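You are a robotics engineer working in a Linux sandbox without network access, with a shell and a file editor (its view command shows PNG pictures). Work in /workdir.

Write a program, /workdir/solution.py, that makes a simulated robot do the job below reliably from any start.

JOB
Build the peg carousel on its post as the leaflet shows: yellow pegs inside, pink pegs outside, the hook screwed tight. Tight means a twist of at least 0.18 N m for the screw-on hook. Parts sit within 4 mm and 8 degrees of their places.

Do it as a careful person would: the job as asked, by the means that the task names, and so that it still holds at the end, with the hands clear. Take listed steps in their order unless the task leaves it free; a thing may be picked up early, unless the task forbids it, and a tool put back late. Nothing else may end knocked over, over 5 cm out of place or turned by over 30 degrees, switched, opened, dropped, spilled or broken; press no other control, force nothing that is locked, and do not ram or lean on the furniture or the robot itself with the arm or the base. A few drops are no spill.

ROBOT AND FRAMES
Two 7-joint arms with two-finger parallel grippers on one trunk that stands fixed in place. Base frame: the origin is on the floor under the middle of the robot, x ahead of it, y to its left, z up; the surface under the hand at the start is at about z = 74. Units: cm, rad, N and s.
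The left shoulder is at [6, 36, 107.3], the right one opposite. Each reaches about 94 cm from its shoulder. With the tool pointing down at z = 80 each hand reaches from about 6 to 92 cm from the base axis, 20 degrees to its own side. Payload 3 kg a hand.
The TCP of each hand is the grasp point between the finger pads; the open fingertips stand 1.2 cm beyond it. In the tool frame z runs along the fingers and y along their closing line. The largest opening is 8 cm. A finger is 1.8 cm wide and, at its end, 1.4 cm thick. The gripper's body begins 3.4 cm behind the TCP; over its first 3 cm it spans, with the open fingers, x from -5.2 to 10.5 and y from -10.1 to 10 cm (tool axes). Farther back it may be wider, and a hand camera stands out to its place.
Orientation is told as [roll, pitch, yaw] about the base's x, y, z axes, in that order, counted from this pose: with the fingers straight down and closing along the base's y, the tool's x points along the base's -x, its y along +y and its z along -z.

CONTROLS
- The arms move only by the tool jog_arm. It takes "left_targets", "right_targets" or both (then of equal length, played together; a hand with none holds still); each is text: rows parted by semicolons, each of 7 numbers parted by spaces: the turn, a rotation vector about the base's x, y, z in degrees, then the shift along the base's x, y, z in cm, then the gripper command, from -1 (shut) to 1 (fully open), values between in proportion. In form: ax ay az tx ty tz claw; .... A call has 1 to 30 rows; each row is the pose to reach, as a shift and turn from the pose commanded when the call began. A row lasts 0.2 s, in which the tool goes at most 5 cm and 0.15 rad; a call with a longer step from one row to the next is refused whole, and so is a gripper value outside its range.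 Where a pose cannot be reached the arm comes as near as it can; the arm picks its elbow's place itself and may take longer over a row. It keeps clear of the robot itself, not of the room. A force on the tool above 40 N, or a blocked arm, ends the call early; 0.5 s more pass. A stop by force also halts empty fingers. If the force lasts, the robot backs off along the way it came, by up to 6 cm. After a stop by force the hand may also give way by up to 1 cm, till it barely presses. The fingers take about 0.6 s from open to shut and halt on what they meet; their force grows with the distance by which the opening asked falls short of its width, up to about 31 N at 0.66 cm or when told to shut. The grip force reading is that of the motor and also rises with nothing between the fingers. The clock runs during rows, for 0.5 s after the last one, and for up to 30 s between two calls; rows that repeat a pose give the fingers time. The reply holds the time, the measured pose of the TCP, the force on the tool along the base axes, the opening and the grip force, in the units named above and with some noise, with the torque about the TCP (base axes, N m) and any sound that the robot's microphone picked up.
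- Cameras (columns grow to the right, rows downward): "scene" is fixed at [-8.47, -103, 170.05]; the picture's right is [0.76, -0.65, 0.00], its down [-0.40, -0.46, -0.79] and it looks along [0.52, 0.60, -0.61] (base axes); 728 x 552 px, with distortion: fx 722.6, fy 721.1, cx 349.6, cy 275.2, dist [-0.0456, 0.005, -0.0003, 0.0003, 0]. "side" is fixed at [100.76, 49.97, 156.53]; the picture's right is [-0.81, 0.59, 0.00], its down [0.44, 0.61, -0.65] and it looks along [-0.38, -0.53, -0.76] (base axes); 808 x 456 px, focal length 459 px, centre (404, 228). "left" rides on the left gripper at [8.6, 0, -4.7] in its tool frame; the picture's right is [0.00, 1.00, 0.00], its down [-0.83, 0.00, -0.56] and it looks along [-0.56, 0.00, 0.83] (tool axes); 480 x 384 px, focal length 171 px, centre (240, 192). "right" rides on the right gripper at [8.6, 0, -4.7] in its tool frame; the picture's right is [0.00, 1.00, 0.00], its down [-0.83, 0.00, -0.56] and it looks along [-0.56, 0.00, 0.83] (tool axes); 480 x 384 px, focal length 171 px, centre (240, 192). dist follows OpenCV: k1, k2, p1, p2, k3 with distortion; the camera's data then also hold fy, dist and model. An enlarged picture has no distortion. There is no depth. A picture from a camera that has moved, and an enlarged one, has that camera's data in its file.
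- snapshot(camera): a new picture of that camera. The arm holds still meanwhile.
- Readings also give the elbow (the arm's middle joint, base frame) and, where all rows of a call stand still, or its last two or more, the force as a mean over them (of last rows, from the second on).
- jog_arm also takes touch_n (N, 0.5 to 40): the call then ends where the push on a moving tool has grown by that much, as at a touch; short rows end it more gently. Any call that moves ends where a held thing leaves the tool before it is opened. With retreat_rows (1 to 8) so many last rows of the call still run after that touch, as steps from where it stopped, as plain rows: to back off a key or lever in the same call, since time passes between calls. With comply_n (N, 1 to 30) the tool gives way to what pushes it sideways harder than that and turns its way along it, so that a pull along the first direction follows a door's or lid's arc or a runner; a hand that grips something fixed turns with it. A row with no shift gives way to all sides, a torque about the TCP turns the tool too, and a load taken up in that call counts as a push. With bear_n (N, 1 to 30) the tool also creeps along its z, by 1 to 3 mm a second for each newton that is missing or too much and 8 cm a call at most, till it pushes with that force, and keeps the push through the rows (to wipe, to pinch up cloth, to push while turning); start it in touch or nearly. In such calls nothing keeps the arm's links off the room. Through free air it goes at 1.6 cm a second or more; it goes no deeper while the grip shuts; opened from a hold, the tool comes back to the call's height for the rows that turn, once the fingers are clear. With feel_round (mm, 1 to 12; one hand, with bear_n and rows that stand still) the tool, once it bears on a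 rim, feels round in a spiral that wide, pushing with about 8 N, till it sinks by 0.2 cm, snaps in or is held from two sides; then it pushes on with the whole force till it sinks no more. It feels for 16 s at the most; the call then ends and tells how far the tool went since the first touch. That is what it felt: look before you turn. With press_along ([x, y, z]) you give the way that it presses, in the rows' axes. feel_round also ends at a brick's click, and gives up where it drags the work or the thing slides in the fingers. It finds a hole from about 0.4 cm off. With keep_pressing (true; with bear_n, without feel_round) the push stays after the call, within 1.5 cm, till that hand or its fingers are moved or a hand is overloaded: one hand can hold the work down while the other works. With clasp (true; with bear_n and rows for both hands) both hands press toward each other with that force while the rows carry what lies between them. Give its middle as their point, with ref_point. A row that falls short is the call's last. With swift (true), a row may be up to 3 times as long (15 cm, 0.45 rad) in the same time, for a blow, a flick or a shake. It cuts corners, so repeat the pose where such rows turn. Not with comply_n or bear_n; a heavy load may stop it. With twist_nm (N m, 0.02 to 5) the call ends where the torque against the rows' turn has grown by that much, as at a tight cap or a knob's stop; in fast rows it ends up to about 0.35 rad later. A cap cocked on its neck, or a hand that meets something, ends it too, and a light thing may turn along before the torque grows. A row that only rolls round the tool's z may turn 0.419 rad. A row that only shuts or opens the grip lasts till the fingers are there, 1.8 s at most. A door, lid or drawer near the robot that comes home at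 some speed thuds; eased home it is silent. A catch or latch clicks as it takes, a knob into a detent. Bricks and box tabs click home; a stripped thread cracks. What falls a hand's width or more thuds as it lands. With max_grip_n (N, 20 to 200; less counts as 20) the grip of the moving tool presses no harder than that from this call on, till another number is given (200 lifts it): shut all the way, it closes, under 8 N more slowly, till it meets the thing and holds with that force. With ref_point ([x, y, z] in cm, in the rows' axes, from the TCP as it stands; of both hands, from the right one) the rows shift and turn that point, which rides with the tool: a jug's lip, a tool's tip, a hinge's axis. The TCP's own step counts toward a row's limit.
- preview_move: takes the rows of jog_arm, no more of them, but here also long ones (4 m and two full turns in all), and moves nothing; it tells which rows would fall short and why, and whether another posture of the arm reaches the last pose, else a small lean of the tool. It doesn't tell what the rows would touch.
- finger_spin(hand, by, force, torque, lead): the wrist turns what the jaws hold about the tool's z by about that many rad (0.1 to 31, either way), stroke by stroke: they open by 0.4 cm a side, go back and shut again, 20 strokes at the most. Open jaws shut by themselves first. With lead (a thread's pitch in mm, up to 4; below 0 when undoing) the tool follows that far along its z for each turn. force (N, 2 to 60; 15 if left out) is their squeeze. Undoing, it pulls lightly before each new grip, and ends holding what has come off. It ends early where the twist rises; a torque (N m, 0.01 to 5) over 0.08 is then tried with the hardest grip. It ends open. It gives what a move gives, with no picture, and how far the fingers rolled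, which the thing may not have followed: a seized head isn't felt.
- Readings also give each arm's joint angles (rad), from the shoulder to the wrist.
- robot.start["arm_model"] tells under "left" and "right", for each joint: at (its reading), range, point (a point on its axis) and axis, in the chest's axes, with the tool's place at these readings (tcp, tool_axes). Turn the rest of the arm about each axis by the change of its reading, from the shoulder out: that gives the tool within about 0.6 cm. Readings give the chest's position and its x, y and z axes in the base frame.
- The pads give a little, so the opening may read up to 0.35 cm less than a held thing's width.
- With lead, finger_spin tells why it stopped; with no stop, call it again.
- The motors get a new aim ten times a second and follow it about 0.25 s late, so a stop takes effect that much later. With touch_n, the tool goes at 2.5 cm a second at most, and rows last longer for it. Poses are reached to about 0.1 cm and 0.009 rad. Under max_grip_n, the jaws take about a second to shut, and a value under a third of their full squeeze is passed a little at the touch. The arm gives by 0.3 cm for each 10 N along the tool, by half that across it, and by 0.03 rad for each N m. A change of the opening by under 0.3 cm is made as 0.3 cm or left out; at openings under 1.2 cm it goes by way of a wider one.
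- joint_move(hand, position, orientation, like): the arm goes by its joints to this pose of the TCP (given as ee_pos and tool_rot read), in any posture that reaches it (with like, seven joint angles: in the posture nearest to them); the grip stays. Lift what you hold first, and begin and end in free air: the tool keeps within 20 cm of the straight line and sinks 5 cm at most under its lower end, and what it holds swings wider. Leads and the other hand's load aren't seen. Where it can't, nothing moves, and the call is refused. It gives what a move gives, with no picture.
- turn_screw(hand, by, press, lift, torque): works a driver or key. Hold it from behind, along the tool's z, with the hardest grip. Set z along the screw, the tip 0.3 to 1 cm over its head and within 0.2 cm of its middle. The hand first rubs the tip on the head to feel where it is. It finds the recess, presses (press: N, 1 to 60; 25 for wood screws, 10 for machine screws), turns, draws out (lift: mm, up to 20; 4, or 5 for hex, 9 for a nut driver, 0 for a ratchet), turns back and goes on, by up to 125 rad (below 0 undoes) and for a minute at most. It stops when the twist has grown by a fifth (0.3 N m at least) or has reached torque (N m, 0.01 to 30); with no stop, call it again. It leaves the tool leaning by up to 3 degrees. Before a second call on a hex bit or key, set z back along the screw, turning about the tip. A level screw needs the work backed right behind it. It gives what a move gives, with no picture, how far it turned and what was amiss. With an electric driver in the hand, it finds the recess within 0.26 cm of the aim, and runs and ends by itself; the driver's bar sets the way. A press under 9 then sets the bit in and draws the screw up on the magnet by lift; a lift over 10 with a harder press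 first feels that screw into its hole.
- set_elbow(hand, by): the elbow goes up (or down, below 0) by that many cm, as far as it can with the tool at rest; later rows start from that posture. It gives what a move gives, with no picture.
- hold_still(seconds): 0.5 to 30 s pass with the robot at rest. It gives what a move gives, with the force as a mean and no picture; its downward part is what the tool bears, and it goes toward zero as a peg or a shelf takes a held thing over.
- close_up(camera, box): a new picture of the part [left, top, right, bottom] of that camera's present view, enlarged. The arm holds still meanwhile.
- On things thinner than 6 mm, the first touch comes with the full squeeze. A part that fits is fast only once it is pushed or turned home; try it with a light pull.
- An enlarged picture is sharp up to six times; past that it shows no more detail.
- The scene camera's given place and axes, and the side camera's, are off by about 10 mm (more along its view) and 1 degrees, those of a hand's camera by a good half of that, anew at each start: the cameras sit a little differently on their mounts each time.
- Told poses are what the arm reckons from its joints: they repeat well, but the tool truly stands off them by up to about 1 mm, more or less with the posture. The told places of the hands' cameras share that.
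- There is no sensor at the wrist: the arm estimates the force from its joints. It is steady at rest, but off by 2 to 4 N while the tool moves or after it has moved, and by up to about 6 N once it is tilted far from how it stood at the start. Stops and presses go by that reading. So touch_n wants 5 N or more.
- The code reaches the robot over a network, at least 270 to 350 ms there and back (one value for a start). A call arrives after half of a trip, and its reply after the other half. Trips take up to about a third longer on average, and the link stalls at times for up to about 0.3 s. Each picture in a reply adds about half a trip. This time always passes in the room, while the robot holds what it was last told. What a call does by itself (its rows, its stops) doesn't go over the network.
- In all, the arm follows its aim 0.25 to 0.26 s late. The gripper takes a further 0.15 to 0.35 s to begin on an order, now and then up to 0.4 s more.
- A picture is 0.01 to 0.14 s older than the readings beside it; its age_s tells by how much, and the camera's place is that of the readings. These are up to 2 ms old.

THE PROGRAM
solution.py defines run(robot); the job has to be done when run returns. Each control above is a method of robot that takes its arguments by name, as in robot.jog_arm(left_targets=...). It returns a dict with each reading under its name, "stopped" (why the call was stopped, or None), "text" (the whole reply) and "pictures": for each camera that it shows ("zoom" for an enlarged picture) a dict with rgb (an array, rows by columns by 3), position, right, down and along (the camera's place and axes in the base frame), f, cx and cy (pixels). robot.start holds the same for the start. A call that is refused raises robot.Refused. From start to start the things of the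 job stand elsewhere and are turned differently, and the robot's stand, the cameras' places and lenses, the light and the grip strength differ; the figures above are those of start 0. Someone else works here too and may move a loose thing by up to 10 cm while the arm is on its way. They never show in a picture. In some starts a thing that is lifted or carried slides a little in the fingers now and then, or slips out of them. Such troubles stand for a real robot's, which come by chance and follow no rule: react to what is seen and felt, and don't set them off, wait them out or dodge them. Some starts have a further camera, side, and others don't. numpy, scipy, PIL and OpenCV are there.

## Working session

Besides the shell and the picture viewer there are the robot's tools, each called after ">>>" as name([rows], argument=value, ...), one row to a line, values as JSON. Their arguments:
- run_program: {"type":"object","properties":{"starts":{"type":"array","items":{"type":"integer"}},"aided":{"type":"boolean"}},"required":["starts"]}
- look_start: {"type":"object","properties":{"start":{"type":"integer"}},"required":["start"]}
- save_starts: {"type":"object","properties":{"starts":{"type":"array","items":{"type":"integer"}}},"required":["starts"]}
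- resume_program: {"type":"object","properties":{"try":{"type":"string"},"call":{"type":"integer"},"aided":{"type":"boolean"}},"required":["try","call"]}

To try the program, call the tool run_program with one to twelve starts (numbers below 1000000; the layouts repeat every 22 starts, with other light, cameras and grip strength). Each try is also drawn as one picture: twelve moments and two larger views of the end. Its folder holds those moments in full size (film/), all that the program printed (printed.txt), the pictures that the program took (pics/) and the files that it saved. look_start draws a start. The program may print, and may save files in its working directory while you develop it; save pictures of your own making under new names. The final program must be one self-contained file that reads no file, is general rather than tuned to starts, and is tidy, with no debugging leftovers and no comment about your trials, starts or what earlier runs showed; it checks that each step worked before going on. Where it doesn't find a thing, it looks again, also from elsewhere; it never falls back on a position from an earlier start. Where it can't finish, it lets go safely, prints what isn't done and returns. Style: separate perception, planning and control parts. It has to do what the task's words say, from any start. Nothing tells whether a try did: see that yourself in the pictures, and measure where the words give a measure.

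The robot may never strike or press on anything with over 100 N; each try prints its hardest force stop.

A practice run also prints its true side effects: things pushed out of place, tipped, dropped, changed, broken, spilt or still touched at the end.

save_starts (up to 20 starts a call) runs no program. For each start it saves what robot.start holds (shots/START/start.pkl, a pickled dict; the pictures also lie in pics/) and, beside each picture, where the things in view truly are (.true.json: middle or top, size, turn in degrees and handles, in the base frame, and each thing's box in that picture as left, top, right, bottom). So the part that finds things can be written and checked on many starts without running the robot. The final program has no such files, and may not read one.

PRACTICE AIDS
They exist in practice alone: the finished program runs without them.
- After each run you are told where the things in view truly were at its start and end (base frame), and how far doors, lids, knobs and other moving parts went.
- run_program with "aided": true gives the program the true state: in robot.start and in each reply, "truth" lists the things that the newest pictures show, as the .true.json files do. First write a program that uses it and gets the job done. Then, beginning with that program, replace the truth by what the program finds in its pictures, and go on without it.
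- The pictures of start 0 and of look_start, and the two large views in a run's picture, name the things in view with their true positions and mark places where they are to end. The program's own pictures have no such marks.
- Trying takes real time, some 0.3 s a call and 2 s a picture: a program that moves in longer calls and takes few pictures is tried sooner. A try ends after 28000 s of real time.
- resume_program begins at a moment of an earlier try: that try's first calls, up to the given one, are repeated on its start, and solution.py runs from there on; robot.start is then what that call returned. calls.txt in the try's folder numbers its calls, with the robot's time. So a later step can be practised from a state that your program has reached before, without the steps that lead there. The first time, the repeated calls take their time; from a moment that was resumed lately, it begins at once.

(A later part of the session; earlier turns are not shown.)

>>> run_program(starts=[48,64,54,46,23,34,30])

```text
start 48: the program ran to its end; ended at 2739 s after 1429 calls; force stops 0; side effects: none; picture: runs/032_start48/film.png
truly, at the start (base frame, cm): carousel hub middle [79.5, 27.6, 77.7], turned 127.0 degrees; carousel arm middle [41.7, -34.4, 75.4], turned 97.0 degrees; carousel arm middle [51.3, -56.7, 75.4], turned -37.0 degrees; carousel arm middle [54.8, -33.1, 75.4], turned 14.0 degrees; carousel arm middle [54.6, -43.9, 75.4], turned 17.0 degrees; carousel arm middle [72.6, -47.7, 75.4], turned -39.0 degrees; carousel arm middle [58.0, -7.3, 75.4], turned 16.0 degrees; swivel peg middle [47.9, 16.0, 74.8], turned 20.0 degrees; swivel peg middle [41.1, 7.4, 74.8], turned 54.0 degrees; swivel peg middle [50.1, -15.6, 74.8],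 turned 172.0 degrees; swivel peg middle [70.0, -9.0, 74.8], turned -161.0 degrees; swivel peg middle [55.2, 2.9, 74.8], turned 155.0 degrees; swivel peg middle [54.1, 14.9, 74.8], turned 133.0 degrees; swivel peg middle [74.7, -1.1, 74.8], turned -98.0 degrees; swivel peg middle [78.1, -22.7, 74.8], turned 127.0 degrees; swivel peg middle [42.4, -9.2, 74.8], turned 17.0 degrees
truly, at the end (base frame, cm): carousel hub middle [63.0, -20.0, 86.2], turned 90.0 degrees; carousel arm middle [63.0, -10.8, 86.9], turned 90.0 degrees; carousel arm middle [63.0, -29.2, 86.9], turned -90.0 degrees; carousel arm middle [55.0, -15.4, 86.9], turned 150.0 degrees; carousel arm middle [71.0, -15.4, 86.9], turned 30.0 degrees; carousel arm middle [71.0, -24.7, 86.9], turned -30.0 degrees; carousel arm middle [55.0, -24.7, 86.9], turned -149.0 degrees; swivel peg middle [63.0, -11.3, 84.6], turned -58.0 degrees; swivel peg middle [70.5, -24.4, 84.6], turned 124.0 degrees; swivel peg middle [55.4, -24.6, 84.6], turned -62.0 degrees; swivel peg middle [63.0, -28.9, 84.5], turned -44.0 degrees; swivel peg middle [70.5, -15.7, 84.5], turned -56.0 degrees; swivel peg middle [55.5, -15.7, 84.5], turned -153.0 degrees; swivel peg middle [75.3, -27.2, 84.6], turned 154.0 degrees; swivel peg middle [50.7, -13.0, 84.6], turned -177.0 degrees; swivel peg middle [63.0, -5.8, 84.6], turned -173.0 degrees
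Trying again: the hook can't be made out in the right hand.
Trying again: the hook isn't screwed down.
Trying again: the hook isn't screwed down.
Trying again: the hook isn't screwed down.
undone [] real 2594 s

start 64: the program ran to its end; ended at 3816 s after 1734 calls; force stops 0; side effects: pc peg7 on the floor; picture: runs/032_start64/film.png
truly, at the start (base frame, cm): carousel hub middle [28.1, 21.5, 77.7], turned 90.0 degrees; carousel arm middle [29.3, -14.0, 75.4], turned 101.0 degrees; carousel arm middle [50.4, -4.2, 75.4], turned -79.0 degrees; carousel arm middle [53.5, -19.5, 75.4], turned 67.0 degrees; carousel arm middle [42.4, -32.8, 75.4], turned -128.0 degrees; carousel arm middle [62.2, 10.3, 75.4], turned 91.0 degrees; carousel arm middle [36.8, -5.6, 75.4], turned -86.0 degrees; swivel peg middle [39.6, 50.2, 74.8], turned -86.0 degrees; swivel peg middle [48.0, 28.0, 74.8], turned 170.0 degrees; swivel peg middle [43.7, 29.3, 74.8], turned -70.0 degrees; swivel peg middle [31.9, 41.9, 74.8], turned 141.0 degrees; swivel peg middle [42.0, 21.2, 74.8], turned 44.0 degrees; swivel peg middle [64.2, 28.2, 74.8], turned -152.0 degrees; swivel peg middle [56.3, 28.9, 74.8], turned -135.0 degrees; swivel peg middle [57.4, 24.1, 74.8], turned -80.0 degrees; swivel peg middle [57.7, 50.5, 74.9], turned -85.0 degrees
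truly, at the end (base frame, cm): carousel hub middle [43.0, 10.0, 86.2], turned 92.0 degrees; carousel arm middle [43.2, 0.8, 86.9], turned -89.0 degrees; carousel arm middle [42.5, 19.2, 86.9], turned 94.0 degrees; carousel arm middle [34.9, 14.4, 86.9], turned 152.0 degrees; carousel arm middle [35.3, 5.0, 86.9], turned -146.0 degrees; carousel arm middle [50.7, 15.1, 86.9], turned 34.0 degrees; carousel arm middle [51.2, 5.8, 86.9], turned -27.0 degrees; swivel peg middle [43.1, 1.2, 84.5], turned -46.0 degrees; swivel peg middle [35.7, 5.3, 84.5], turned 168.0 degrees; swivel peg middle [35.4, 14.1, 84.5], turned 16.0 degrees; swivel peg middle [50.4, 14.7, 84.5], turned -14.0 degrees; swivel peg middle [50.8, 6.0, 84.5], turned 9.0 degrees; swivel peg middle [55.7, 3.6, 84.5], turned -4.0 degrees; swivel peg middle [42.0, -95.6, 0.8], turned -131.0 degrees; swivel peg middle [43.1, -4.2, 84.5], turned -177.0 degrees; swivel peg middle [55.0, 17.9, 84.5], turned 49.0 degrees
Trying again: the pink peg isn't in the right hand.
Trying again: the arm isn't where it was.
Trying again: the arm isn't in the right hand.
Trying again: the left hand has no free way.
Trying again: the hook isn't in the right hand.
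Trying again: the yellow peg isn't where it was.
Trying again: the pink peg isn't in the left hand.
Trying again: no pink peg is in sight.
Trying again: no pink peg is in sight.
Trying again: no pink peg is in sight.
Trying again: no pink peg is in sight.
Trying again: no pink peg can be gripped.
Trying again: no pink peg can be gripped.
Trying again: no pink peg can be gripped.
Trying again: no pink peg can be gripped.
Trying again: no pink peg can be gripped.
Trying again: no pink peg can be gripped.
Trying again: no pink peg can be gripped.
Trying again: no pink peg can be gripped.
Trying again: no pink peg can be gripped.
Trying again: no pink peg can be gripped.
Trying again: no pink peg can be gripped.
Trying again: no pink peg can be gripped.
undone ['1 x pink peg to mount', 'the last check'] real 4051 s

start 54: the program ran to its end; ended at 2747 s after 1293 calls; force stops 0; side effects: none; picture: runs/032_start54/film.png
truly, at the start (base frame, cm): carousel hub middle [55.3, -8.9, 77.7], turned -6.0 degrees; carousel arm middle [27.1, -35.9, 75.4], turned 49.0 degrees; carousel arm middle [33.3, -60.5, 75.4], turned 152.0 degrees; carousel arm middle [48.5, -43.8, 75.4], turned -99.0 degrees; carousel arm middle [54.4, -22.8, 75.4], turned -116.0 degrees; carousel arm middle [36.3, -33.1, 75.4], turned -96.0 degrees; carousel arm middle [26.4, -20.4, 75.4], turned -88.0 degrees; swivel peg middle [23.5, -1.7, 74.8], turned -53.0 degrees; swivel peg middle [64.7, 19.5, 74.8], turned 4.0 degrees; swivel peg middle [27.0, -8.9, 74.8], turned -130.0 degrees; swivel peg middle [44.2, 24.6, 74.8], turned -81.0 degrees; swivel peg middle [31.4, 14.6, 74.8], turned 90.0 degrees; swivel peg middle [35.5, -1.7, 74.8], turned -159.0 degrees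; swivel peg middle [59.6, 4.9, 74.8], turned 174.0 degrees; swivel peg middle [32.1, -9.9, 74.8], turned -40.0 degrees; swivel peg middle [39.1, -9.9, 74.8], turned 65.0 degrees
truly, at the end (base frame, cm): carousel hub middle [43.0, -20.0, 86.2], turned -29.0 degrees; carousel arm middle [51.0, -24.6, 86.9], turned -31.0 degrees; carousel arm middle [51.1, -15.5, 86.9], turned 28.0 degrees; carousel arm middle [43.0, -29.2, 86.9], turned -90.0 degrees; carousel arm middle [42.7, -10.7, 86.9], turned 92.0 degrees; carousel arm middle [35.0, -15.4, 86.9], turned 151.0 degrees; carousel arm middle [35.0, -24.5, 86.9], turned -151.0 degrees; swivel peg middle [42.6, -11.3, 84.5], turned 11.0 degrees; swivel peg middle [50.5, -24.3, 84.5], turned 104.0 degrees; swivel peg middle [35.5, -15.6, 84.5], turned 115.0 degrees; swivel peg middle [35.5, -24.4, 84.5], turned -16.0 degrees; swivel peg middle [43.1, -28.6, 84.5], turned 138.0 degrees; swivel peg middle [50.5, -15.7, 84.5], turned -18.0 degrees; swivel peg middle [30.6, -27.0, 84.6], turned -167.0 degrees; swivel peg middle [55.2, -27.2, 84.6], turned 134.0 degrees; swivel peg middle [55.4, -13.1, 84.6], turned 162.0 degrees
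Trying again: the hook isn't where it was.
Trying again: the hook isn't where it was.
Trying again: the hook isn't where it was.
Trying again: the hook isn't where it was.
Trying again: the pink peg isn't seen in its place.
undone [] real 2705 s

start 46: the program ran to its end; ended at 2805 s after 1363 calls; force stops 0; side effects: none; picture: runs/032_start46/film.png
truly, at the start (base frame, cm): carousel hub middle [74.0, -2.2, 77.7], turned -57.0 degrees; carousel arm middle [53.3, -19.5, 75.4], turned -147.0 degrees; carousel arm middle [42.5, -19.3, 75.4], turned -85.0 degrees; carousel arm middle [56.0, -37.7, 75.4], turned 92.0 degrees; carousel arm middle [62.5, -37.1, 75.4], turned 96.0 degrees; carousel arm middle [69.1, -29.6, 75.4], turned 97.0 degrees; carousel arm middle [44.4, -3.8, 75.4], turned -138.0 degrees; swivel peg middle [74.7, 23.4, 74.8], turned 8.0 degrees; swivel peg middle [63.5, -8.4, 75.5], turned -113.0 degrees; swivel peg middle [50.4, 26.5, 74.8], turned -170.0 degrees; swivel peg middle [80.9, 27.8, 74.8], turned -67.0 degrees; swivel peg middle [77.2, 12.2, 74.8], turned -161.0 degrees; swivel peg middle [56.7, 15.3, 75.2], turned 2.0 degrees; swivel peg middle [49.7, 4.0, 74.8], turned -129.0 degrees; swivel peg middle [48.4, 35.1, 74.8], turned -38.0 degrees; swivel peg middle [40.6, 11.2, 74.8], turned 8.0 degrees
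truly, at the end (base frame, cm): carousel hub middle [58.0, -5.0, 86.2], turned -29.0 degrees; carousel arm middle [66.1, -9.4, 86.9], turned -28.0 degrees; carousel arm middle [58.1, -14.2, 86.9], turned -89.0 degrees; carousel arm middle [49.9, -0.6, 86.9], turned 153.0 degrees; carousel arm middle [66.0, -0.4, 86.9], turned 29.0 degrees; carousel arm middle [57.9, 4.2, 86.9], turned 91.0 degrees; carousel arm middle [49.9, -9.5, 86.9], turned -152.0 degrees; swivel peg middle [57.8, 3.7, 84.5], turned 180.0 degrees; swivel peg middle [58.0, -13.7, 84.5], turned -69.0 degrees; swivel peg middle [65.6, -9.2, 84.5], turned -70.0 degrees; swivel peg middle [50.5, -9.3, 84.5], turned 120.0 degrees; swivel peg middle [50.3, -0.9, 84.5], turned 61.0 degrees; swivel peg middle [65.6, -0.8, 84.5], turned -61.0 degrees; swivel peg middle [58.2, -19.2, 84.5], turned -176.0 degrees; swivel peg middle [45.5, 1.7, 84.5], turned 1.0 degrees; swivel peg middle [45.6, -11.9, 84.5], turned -16.0 degrees
Trying again: the yellow peg isn't where it was.
Trying again: the pink peg isn't where it was.
Trying again: the fingers missed the arm.
Trying again: the arm isn't seen in its place.
Trying again: the arm isn't where it was.
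Trying again: the fingers missed the yellow peg.
Trying again: the yellow peg isn't where it was.
undone [] real 2656 s

start 23: the program ran to its end; ended at 711 s after 360 calls; force stops 0; side effects: none; picture: runs/032_start23/film.png
truly, at the start (base frame, cm): carousel hub middle [55.3, 15.9, 77.7], turned -175.0 degrees; carousel arm middle [64.0, -35.8, 75.4], turned 29.0 degrees; carousel arm middle [79.0, -15.2, 75.4], turned 89.0 degrees; carousel arm middle [93.0, -48.4, 75.4], turned -2.0 degrees; carousel arm middle [81.4, -30.9, 75.4], turned -132.0 degrees; carousel arm middle [88.9, -5.5, 75.4], turned 92.0 degrees; carousel arm middle [49.3, -7.2, 75.4], turned -81.0 degrees; swivel peg middle [55.3, 23.9, 74.8], turned 123.0 degrees; swivel peg middle [64.8, 3.3, 74.9], turned -52.0 degrees; swivel peg middle [70.8, 31.8, 74.8], turned 90.0 degrees; swivel peg middle [67.1, -4.5, 75.4], turned 140.0 degrees; swivel peg middle [91.4, 15.1, 74.8], turned -128.0 degrees; swivel peg middle [81.9, -2.0, 74.8], turned -77.0 degrees; swivel peg middle [67.4, 29.1, 74.8], turned -122.0 degrees; swivel peg middle [76.0, 1.5, 74.8], turned 62.0 degrees; swivel peg middle [59.1, -7.0, 74.8], turned 144.0 degrees
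truly, at the end (base frame, cm): carousel hub middle [55.3, 15.9, 77.7], turned -175.0 degrees; carousel arm middle [64.0, -35.8, 75.4], turned 29.0 degrees; carousel arm middle [74.3, -43.8, 75.4], turned -60.0 degrees; carousel arm middle [93.0, -48.4, 75.4], turned -2.0 degrees; carousel arm middle [69.0, -57.3, 75.4], turned -90.0 degrees; carousel arm middle [85.1, -7.5, 75.4], turned 100.0 degrees; carousel arm middle [53.9, -49.4, 75.4], turned -150.0 degrees; swivel peg middle [55.3, 23.9, 74.8], turned 123.0 degrees; swivel peg middle [56.7, -31.4, 74.8], turned 89.0 degrees; swivel peg middle [70.8, 31.8, 74.8], turned 90.0 degrees; swivel peg middle [69.0, 38.4, 74.8], turned -120.0 degrees; swivel peg middle [91.4, 15.1, 74.8], turned -128.0 degrees; swivel peg middle [66.3, -43.5, 74.8], turned 1.0 degrees; swivel peg middle [67.4, 29.1, 74.8], turned -122.0 degrees; swivel peg middle [59.1, 38.6, 74.8], turned 59.0 degrees; swivel peg middle [58.9, 45.9, 74.8], turned -120.0 degrees
Trying again: the hook isn't in the right hand.
Trying again: the hook isn't where it was.
Trying again: the hook isn't in the right hand.
Trying again: the pink peg isn't where it was.
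Trying again: the fingers met something on the way to the arm.
Trying again: the fingers met something on the way to the arm.
Trying again: the yellow peg isn't in the right hand.
Trying again: the arm isn't in the right hand.
undone ['1 x hub to mount', '6 x arm to mount'] real 759 s

start 34: the program ran to its end; ended at 2509 s after 1249 calls; force stops 0; side effects: none; picture: runs/032_start34/film.png
truly, at the start (base frame, cm): carousel hub middle [52.6, -10.5, 77.7], turned -62.0 degrees; carousel arm middle [42.8, -60.0, 75.4], turned -63.0 degrees; carousel arm middle [51.3, -45.2, 75.4], turned -179.0 degrees; carousel arm middle [56.8, -33.0, 75.4], turned 8.0 degrees; carousel arm middle [77.8, -58.5, 75.4], turned 95.0 degrees; carousel arm middle [64.2, -46.6, 75.4], turned -62.0 degrees; carousel arm middle [41.1, -27.0, 75.4], turned 97.0 degrees; swivel peg middle [56.8, -20.3, 75.7], turned -65.0 degrees; swivel peg middle [70.6, -23.9, 74.8], turned -59.0 degrees; swivel peg middle [39.8, 2.4, 74.8], turned -55.0 degrees; swivel peg middle [67.2, -5.2, 74.8], turned 63.0 degrees; swivel peg middle [71.2, 5.0, 78.4], turned 14.0 degrees; swivel peg middle [75.9, -26.2, 74.8], turned -100.0 degrees; swivel peg middle [42.7, -1.4, 74.8], turned 141.0 degrees; swivel peg middle [69.8, 17.8, 74.8], turned -176.0 degrees; swivel peg middle [63.7, -24.1, 74.8], turned 176.0 degrees
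truly, at the end (base frame, cm): carousel hub middle [58.0, -25.0, 86.2], turned -91.0 degrees; carousel arm middle [58.2, -15.7, 86.9], turned 89.0 degrees; carousel arm middle [50.0, -29.5, 86.9], turned -150.0 degrees; carousel arm middle [66.1, -20.5, 86.9], turned 30.0 degrees; carousel arm middle [66.0, -29.6, 86.9], turned -30.0 degrees; carousel arm middle [58.0, -34.2, 86.9], turned -90.0 degrees; carousel arm middle [50.1, -20.2, 86.9], turned 149.0 degrees; swivel peg middle [50.3, -29.2, 84.6], turned -10.0 degrees; swivel peg middle [58.0, -33.7, 84.6], turned -46.0 degrees; swivel peg middle [65.5, -29.4, 84.6], turned 117.0 degrees; swivel peg middle [50.6, -20.5, 84.6], turned -157.0 degrees; swivel peg middle [65.6, -20.7, 84.5], turned -25.0 degrees; swivel peg middle [58.3, -16.3, 84.6], turned 133.0 degrees; swivel peg middle [58.3, -10.8, 84.6], turned 179.0 degrees; swivel peg middle [58.1, -39.1, 84.6], turned -44.0 degrees; swivel peg middle [45.9, -17.7, 84.6], turned 134.0 degrees
Trying again: the yellow peg isn't where it was.
Trying again: the pink peg isn't where it was.
Trying again: the hook isn't screwed down.
Trying again: the hook isn't screwed down.
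Trying again: the hook isn't screwed down.
undone [] real 2463 s

start 30: the program ran to its end; ended at 2598 s after 1445 calls; force stops 0; side effects: pc peg6 is still touched; picture: runs/032_start30/film.png
truly, at the start (base frame, cm): carousel hub middle [54.7, 11.5, 77.7], turned 141.0 degrees; carousel arm middle [61.9, -33.1, 75.4], turned 139.0 degrees; carousel arm middle [53.8, -48.6, 75.4], turned 67.0 degrees; carousel arm middle [87.0, -41.2, 75.4], turned -90.0 degrees; carousel arm middle [54.4, -20.9, 75.4], turned -152.0 degrees; carousel arm middle [85.9, -12.6, 75.4], turned -86.0 degrees; carousel arm middle [60.3, -5.9, 75.4], turned -112.0 degrees; swivel peg middle [74.3, -0.3, 74.9], turned 74.0 degrees; swivel peg middle [79.6, 28.5, 74.8], turned 84.0 degrees; swivel peg middle [62.4, 25.3, 74.8], turned -143.0 degrees; swivel peg middle [88.8, 7.1, 74.8], turned 5.0 degrees; swivel peg middle [76.1, -8.9, 74.8], turned 89.0 degrees; swivel peg middle [68.2, -1.7, 74.8], turned 26.0 degrees; swivel peg middle [75.4, 25.2, 75.7], turned -4.0 degrees; swivel peg middle [73.4, -10.7, 74.9], turned -117.0 degrees; swivel peg middle [46.1, -4.6, 74.7], turned 80.0 degrees
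truly, at the end (base frame, cm): carousel hub middle [68.0, -15.0, 86.2], turned 89.0 degrees; carousel arm middle [68.2, -5.8, 86.9], turned 89.0 degrees; carousel arm middle [60.0, -10.4, 86.9], turned 151.0 degrees; carousel arm middle [67.9, -24.2, 86.9], turned -90.0 degrees; carousel arm middle [76.0, -10.4, 86.9], turned 30.0 degrees; carousel arm middle [59.9, -19.4, 86.9], turned -151.0 degrees; carousel arm middle [76.0, -19.7, 86.9], turned -31.0 degrees; swivel peg middle [60.5, -10.7, 84.6], turned -5.0 degrees; swivel peg middle [79.6, 28.5, 74.8], turned 84.0 degrees; swivel peg middle [60.4, -19.2, 84.6], turned -42.0 degrees; swivel peg middle [61.4, -12.9, 74.8], turned 177.0 degrees; swivel peg middle [68.0, -23.7, 84.6], turned -57.0 degrees; swivel peg middle [68.2, -6.3, 84.6], turned 119.0 degrees; swivel peg middle [75.3, 25.5, 82.8], turned -78.0 degrees; swivel peg middle [63.5, -58.0, 74.9], turned -19.0 degrees; swivel peg middle [58.7, 34.6, 74.8], turned 60.0 degrees
Trying again: the arm isn't in the right hand.
Trying again: the arm isn't in the right hand.
Trying again: the hook isn't screwed down.
Trying again: the hook isn't screwed down.
Trying again: the hook isn't screwed down.
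Trying again: the yellow peg isn't in the right hand.
Trying again: the pink peg isn't where it was.
Trying again: the pink peg can't be made out in the left hand.
undone ['2 x yellow peg to mount', '6 x pink peg to mount'] real 2517 s
```

```bash
cd /workdir; pgrep -af "plansim|solution" | head; echo == 64; grep -n -B6 -A3 -E "pink peg isn't in the left" runs/032_start64/log.txt | cut -c1-200; grep -B5 -A1 -E "isn't in the right|no free way|isn't where" runs/032_start64/log.txt | cut -c1-170 | head -60
```

```text
== 64
529-      #1488 refit pink peg agree 0.92 moved [ 0.    0.   -0.02] tilt 0.5 turn 1.0
530-      shut 1.36 force 34.5 [-1.6 -1.7 -0.2]
531-      #1493 see_in_hand pink peg agree 0.92 moved [ 0.05 -0.11  0.01] tilt 0.9 turn 1.4
532-#1493 t3200 r2975 hand_over to right [0.   0.   0.22] [ 49.36 -18.93  83.9 ]
533-      #1495 stop jog_arm stopped in row 7 (left hand): the held thing left the tool; the commanded pose is now the measured one ([43.3, -12.6, 92.6], [-2.0, -1.0, -1.0])
534-      sound thud
535:   !! the pink peg isn't in the left hand
536-#1497 t3212 r2986 pick left pink peg site(0, 0, -3.45) [42.16 53.92 75.46] tilt0 open8.0 cost1.02
537-      #1500 refit pink peg agree 0.97 moved [ 0.03  0.13 -0.03] tilt 2.2 turn 14.9
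538-      shut 6.83 force 33.9 [-0.8 -2.  -0.2]
      elbow right 8.5 [-8.0, -27.0, 135.0] [-0.7, -0.8, -0.3, 2.6, -0.2, 1.3, -0.3]
#312 t650 r785 push right yellow peg [33.67 45.74 74.84] from [34.7  41.23 81.29] by [-1.87  4.47  0.  ] tilt23 cost2.57
      #316 stop jog_arm stopped in row 5 (right hand): the held thing left the tool; the commanded pose is now the measured one ([22.1, -53.7, 109.2], [1.0, -0.0, -1.0])
      sound thud
      sound thud, thud
   !! the pink peg isn't in the right hand
#318 t665 r794 search
--
      #512 see_in_hand hub agree 0.92 moved [-0.01  0.03 -0.04] tilt 0.1 turn 0.1
      #512 refit post agree 0.98 moved [ 0.02  0.02 -0.  ] tilt 0.1 turn 0.1
      #518 refit hub agree 0.94 moved [ 0.02 -0.07  0.02] tilt 0.3 turn 0.3
#518 t1139 r1213 pick right arm site(4, 0, 0.6) [ 48.96 -11.45  75.35] tilt0 open4.5 cost0.04
      #521 refit arm agree 0.21 moved [-0.96  1.04  0.08] tilt 0.9 turn 1.0
   !! the arm isn't where it was
#522 t1145 r1218 pick right arm site(4, 0, 0.6) [51.89 -3.12 75.52] tilt15 open4.5 cost0.20
--
#601 t1278 r1329 pick right arm site(4, 0, 0.6) [ 52.88 -21.06  75.35] tilt0 open4.5 cost0.37
      elbow left 5.3 [-8.0, 27.0, 135.0] [-0.7, -0.8, -0.3, 2.6, -0.2, 1.3, -0.3]
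      #607 refit arm agree 0.98 moved [-0.04  0.04 -0.04] tilt 0.7 turn 0.7
      shut 2.62 force 34.4 [0.3 0.1 0.3]
      #611 stop jog_arm stopped in row 3 (right hand): the held thing left the tool; the commanded pose is now the measured one ([52.9, -21.0, 82.3], [2.0, -0.0, -1.0])
   !! the arm isn't in the right hand
#613 t1304 r1342 search
--
      shut 1.19 force 33.7 [-0.4  0.2  0.4]
      #805 see_in_hand arm agree 1.00 moved [ 0.23  0.07 -4.62] tilt 0.5 turn 19.6
#805 t1685 r1636 hand_over to left [4.  0.  1.2] [ 47.87 -23.2   79.64]
      elbow left 15 [-22.0, 51.0, 116.0] [-2.9, 1.5, 2.3, 2.5, -0.9, 1.9, 0.4]
      elbow right 15 [16.0, -37.0, 138.0] [-0.1, 0.0, 0.0, 2.7, 1.1, 1.2, -0.2]
   !! the left hand has no free way
#809 t1697 r1653 hand_over to left [4.  0.  1.2] [ 48.85 -23.98  81.57]
--
#849 t1772 r1751 pick right hook site(0, 0, 1.9) [ 65.86 -26.76  76.62] tilt15 open4.8 cost0.73
      elbow left 0.5 [5.0, 20.0, 136.0] [-1.4, -0.7, 0.2, 2.6, 0.2, 1.3, -0.7]
      #857 refit hook agree 0.99 moved [ 0.05 -0.08  0.02] tilt 0.2 turn 0.3
      shut 2.90 force 33.9 [0.6 0.3 0.1]
      #861 stop jog_arm stopped in row 2 (right hand): the held thing left the tool; the commanded pose is now the measured one ([64.2, -26.6, 83.5], [0.0, 1.0, -2.0])
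   !! the hook isn't in the right hand
#863 t1805 r1768 search
--
#1247 t2648 r2488 put_down left yellow peg site(0, 0, -0.6) [39.19 60.03 77.72] tilt15 open3.6 cost0.04
      #1250 see_in_hand yellow peg agree 0.97 moved [-0.06 -0.02  0.  ] tilt 0.2 turn 2.6
      #1256 refit yellow peg agree 0.75 moved [-0.98 -0.96 -0.05] tilt 6.6 turn 54.7
#1256 t2669 r2505 pick left yellow peg site(0, 0, -3.1) [36.15 59.37 76.52] tilt15 open3.4 cost0.73
      #1259 refit yellow peg agree 0.50 moved [ 0.04 -0.01  0.02] tilt 0.5 turn 2.3
   !! the yellow peg isn't where it was
#1260 t2675 r2513 pick left yellow peg site(0, 0, -2.75) [36.57 59.29 75.49] tilt0 open3.4 cost0.27
```

```bash
cd /workdir; echo == 48; awk '/screw_hook/{f=1} /inspect/{f=0} f' runs/032_start48/log.txt | grep -v "stop jog" | cut -c1-150 | head -48; grep -c elbow runs/032_start*/log.txt
```

```text
== 48
#503 t985 r1050 screw_hook
      #506 refit hook agree 0.87 moved [-0.18 -0.11  0.01] tilt 0.6 turn 0.6
      twist 0.02 yaw 18 z 95.59 open 0.75
      #520 refit hook agree 0.87 moved [ 0.02  0.26 -0.06] tilt 0.8 turn 0.9
   !! the hook isn't screwed down
#520 t1025 r1078 screw_hook
      elbow right 13.2 [21.0, -37.0, 136.0] [-0.4, 0.3, 0.7, 2.0, -0.2, 1.0, 0.1]
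      #525 refit hook agree 0.88 moved [-0.1   0.01  0.09] tilt 0.6 turn 0.7
      twist -0.01 yaw -72 z 95.66 open 0.78
      twist 0.04 yaw -147 z 95.77 open 0.76
      twist 0.01 yaw -147 z 95.76 open 0.76
      twist 0.00 yaw -147 z 95.76 open 0.76
      twist -0.02 yaw -147 z 95.77 open 0.76
      twist -0.01 yaw -147 z 95.77 open 0.76
      twist 0.03 yaw -147 z 95.78 open 0.76
      twist 0.00 yaw -147 z 95.73 open 0.76
      twist -0.02 yaw -147 z 95.73 open 0.76
      twist 0.01 yaw -147 z 95.73 open 0.76
      twist -0.01 yaw -147 z 95.73 open 0.76
      twist -0.01 yaw -147 z 95.73 open 0.76
      twist -0.03 yaw -147 z 95.74 open 0.76
      twist 0.01 yaw -147 z 95.77 open 0.76
      twist 0.01 yaw -147 z 95.77 open 0.76
      twist 0.04 yaw -147 z 95.78 open 0.76
      twist -0.01 yaw -147 z 95.78 open 0.76
      twist 0.02 yaw -147 z 95.78 open 0.76
      twist 0.00 yaw -147 z 95.78 open 0.76
      twist -0.01 yaw -147 z 95.78 open 0.76
      twist 0.00 yaw -147 z 95.79 open 0.76
      twist 0.01 yaw -147 z 95.79 open 0.76
      twist 0.02 yaw -147 z 95.79 open 0.76
      twist 0.00 yaw -147 z 95.79 open 0.76
      twist 0.04 yaw -147 z 95.79 open 0.76
      twist 0.02 yaw -57 z 95.67 open 0.76
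      twist 0.00 yaw -92 z 95.63 open 0.76
      twist 0.02 yaw 18 z 95.58 open 0.76
      #678 refit hook agree 0.86 moved [-0.06 -0.03 -0.1 ] tilt 1.2 turn 1.8
   !! the hook isn't screwed down
#678 t1292 r1307 screw_hook
      elbow right 12.3 [21.0, -37.0, 136.0] [-0.5, 0.3, 0.8, 2.0, -0.2, 1.0, 0.1]
      #683 refit hook agree 0.87 moved [-0.14  0.07  0.09] tilt 0.6 turn 0.7
      twist 0.01 yaw -72 z 95.31 open 0.76
      twist -0.03 yaw -147 z 95.42 open 0.75
      twist -0.01 yaw -147 z 95.32 open 0.76
      twist 0.01 yaw -147 z 95.32 open 0.75
      twist 0.02 yaw -147 z 95.31 open 0.75
      twist 0.00 yaw -147 z 95.31 open 0.75
      twist 0.01 yaw -147 z 95.31 open 0.75
runs/032_start23/log.txt:11
runs/032_start30/log.txt:35
runs/032_start34/log.txt:37
runs/032_start46/log.txt:57
runs/032_start48/log.txt:38
runs/032_start54/log.txt:47
runs/032_start64/log.txt:83
```

```bash
cd /workdir && ls && wc -l src/*.py && cat dev/build.sh
```

```text
__pycache__
backup
data
dev
pics
runs
shots
solution.py
src
start0
   289 src/a_geometry.py
   110 src/b_shapes.py
   369 src/c_fit.py
   392 src/d_find.py
   168 src/e_kinematics.py
   167 src/f_room.py
   731 src/g_plan.py
   142 src/h_control.py
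   471 src/i_skills.py
   169 src/j_job.py
  3008 total
#!/bin/bash
# build.sh          -> self-contained solution.py
# build.sh dev [RUN CALL] -> frozen copy of the sources plus the tracing wrapper
cd /workdir
if [ "$1" = dev ]; then
  { cat src/*.py; echo; echo "import time,pickle,sys,os,glob as _g"; echo "class Fake:
    def __init__(s,n): s.start=pickle.load(open(f'/workdir/shots/{n}/start.pkl','rb'))"; cat dev/trace.py
    echo "def run(robot):"; echo "    STOP[0]=lambda job:sum('!!' in l for l in LOG)>=${MAXT:-8} ${EXTRA}"
    if [ -n "$2" ]; then echo "    dev_run(robot,('$2',$3))"; else echo "    dev_run(robot)"; fi; } > solution.py
else
  cat src/*.py > solution.py
fi
python -m py_compile solution.py && wc -l solution.py
```

```bash
cd /workdir && cat src/h_control.py
```

```text
# ======================================================================================================================
# Control: the calls to the robot
# ======================================================================================================================

class Trouble(Exception):
    """A step went wrong; it may be tried again."""


class Rig:
    """The robot's controls, in terms of poses."""
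    SHUT = -1.0

    def __init__(self, robot):
        self.robot = robot
        self.reading = robot.start
        chest = pose(self.reading["chest position"], np.transpose(self.reading["chest axes"]))
        self.chains = {hand: Chain(self.reading["arm_model"][hand], chest) for hand in HANDS}
        self.cameras = {hand: Camera() for hand in HANDS}
        self.claws = {hand: self.claw_for(self.opening(hand)) for hand in HANDS}

    @staticmethod
    def claw_for(opening):
        return float(np.clip(2 * opening / MAX_OPENING - 1, -1, 1))

    def tool(self, hand):
        axes = Rotation.from_euler("xyz", self.reading[f"{hand}_tool_rot"]).as_matrix() @ FINGERS_DOWN
        return pose(self.reading[f"{hand}_ee_pos"], axes)

    def joints(self, hand):
        return np.array(self.reading[f"{hand}_joint angles"])

    def opening(self, hand):
        return self.reading[f"{hand}_opening"]

    def force(self, hand):
        return np.array(self.reading[f"{hand}_wrist_force"])

    def twist(self, hand):
        """The torque against a clockwise turn, taken at rest."""
        self.call("hold_still", seconds=0.5)
        return self.reading[f"{hand}_ft_torque"][2]

    def gripper(self, hand, with_camera=True):
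        return Thing("gripper", gripper_shape(self.opening(hand), with_camera), self.tool(hand))

    @property
    def stopped(self):
        return self.reading["stopped"]

    def call(self, name, **given):
        try:
            self.reading = getattr(self.robot, name)(**given)
        except self.robot.Refused as refusal:
            raise Trouble(f"{name} was refused: {refusal}") from None

    def rows(self, hand, path):
        start, turns = self.tool(hand), [np.zeros(3)]
        for at in path:
            short = rotvec(at[:3, :3] @ start[:3, :3].T)
            turns.append(min(short, short - 2 * np.pi * unit(short), key=lambda way: np.linalg.norm(way - turns[-1])))
        return [(*np.degrees(way), *(at[:3, 3] - start[:3, 3]), self.claws[hand]) for way, at in zip(turns[1:], path)]

    @staticmethod
    def targets(hand, rows):
        return {f"{hand}_targets": "; ".join(" ".join(f"{value:.3f}" for value in row) for row in rows)}

    def jog(self, hand, rows, **options):
        self.call("jog_arm", **self.targets(hand, rows), **options)

    def reached(self, hand, target):
        far, angle = gap(self.tool(hand), target)
        return not self.stopped and far < 0.5 and angle < 0.04

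    def can_glide(self, hand, path):
        """Whether the arm can follow these poses from its present posture."""
        some = path[np.unique(np.linspace(0, len(path) - 1, 20).astype(int))]
        return "short" not in self.robot.preview_move(**self.targets(hand, self.rows(hand, some)))["text"]

    def glide(self, hand, *targets, step=3.5, swing=0.13, **options):
        """Straight on through these tool poses. Tells whether the tool got to the last one."""
        path = evenly(steps_through([self.tool(hand), *targets], step / 4, swing / 4), self.tool(hand), step, swing)
        for first in range(0, len(path), 30):
            self.jog(hand, self.rows(hand, path[first:first + 30]), **options)
            if self.stopped:
                break
        return self.reached(hand, targets[-1])

    def swing(self, hand, target, posture):
        """By the joints to a tool pose. Tells whether the tool got there."""
        angles = Rotation.from_matrix(target[:3, :3] @ FINGERS_DOWN).as_euler("xyz")
        try:
            self.call("joint_move", hand=hand, position=target[:3, 3].tolist(), orientation=angles.tolist(),
                      like=posture.tolist())
        except Trouble:
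            return False
        return self.reached(hand, target)

    def follow(self, hand, path, postures):
        """Along a route, by the joints where the arm can't glide along it. Tells whether the tool got to its end."""
        if not self.can_glide(hand, path):
            return all(self.swing(hand, path[k], postures[k]) for k in milestones(postures))
        if self.glide(hand, *path):
            self.mind_elbow(hand, postures[-1])
        return self.reached(hand, path[-1])

    def mind_elbow(self, hand, posture):
        """Raises the elbow if it has sunk away from where this posture has it."""
        now, planned = self.chains[hand].forward([self.joints(hand), posture])[1][:, 3]
        if np.linalg.norm(planned - now) > 6 and planned[2] > now[2] + 0.5:
            self.call("set_elbow", hand=hand, by=planned[2] - now[2])

    def set_opening(self, hand, opening):
        self.claws[hand] = self.claw_for(opening)
        self.jog(hand, [(0, 0, 0, 0, 0, 0, self.claws[hand])] * 2)

    def shut(self, hand):
        """Grips with full force and gives the opening that is left."""
        self.set_opening(hand, 0)
        return self.opening(hand)

    def view(self, hand, point=None, radius=None):
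        """A picture from the hand's camera: the whole view, or the ball of that radius round a point enlarged."""
        if point is None:
            picture = self.robot.snapshot(camera=hand)["pictures"][hand]
        else:
            picture = self.robot.close_up(camera=hand, box=self.zoom_box(hand, point, radius))["pictures"]["zoom"]
        return self.as_view(hand, picture)

    def as_view(self, hand, picture):
        return View(picture, self.cameras[hand], [self.gripper(hand, False), self.gripper(OTHER[hand])])

    def zoom_box(self, hand, point, radius):
        lens = self.robot.start["pictures"][hand]
        size = np.array(lens["rgb"].shape[1::-1])
        local = apply(inverse(self.tool(hand) @ CAMERA_MOUNT @ self.cameras[hand].correction), point)
        depth = max(local[2], 1.0)
        middle = local[:2] / depth * lens["f"] + (lens["cx"], lens["cy"])
        half = size / 2 * np.clip(2 * radius * lens["f"] * np.linalg.norm(local) / depth ** 2 / size[1], 1 / 6, 1)
        middle = np.clip(middle, half, size - half)
        return [int(round(value)) for value in (*(middle - half), *(middle + half))]
```

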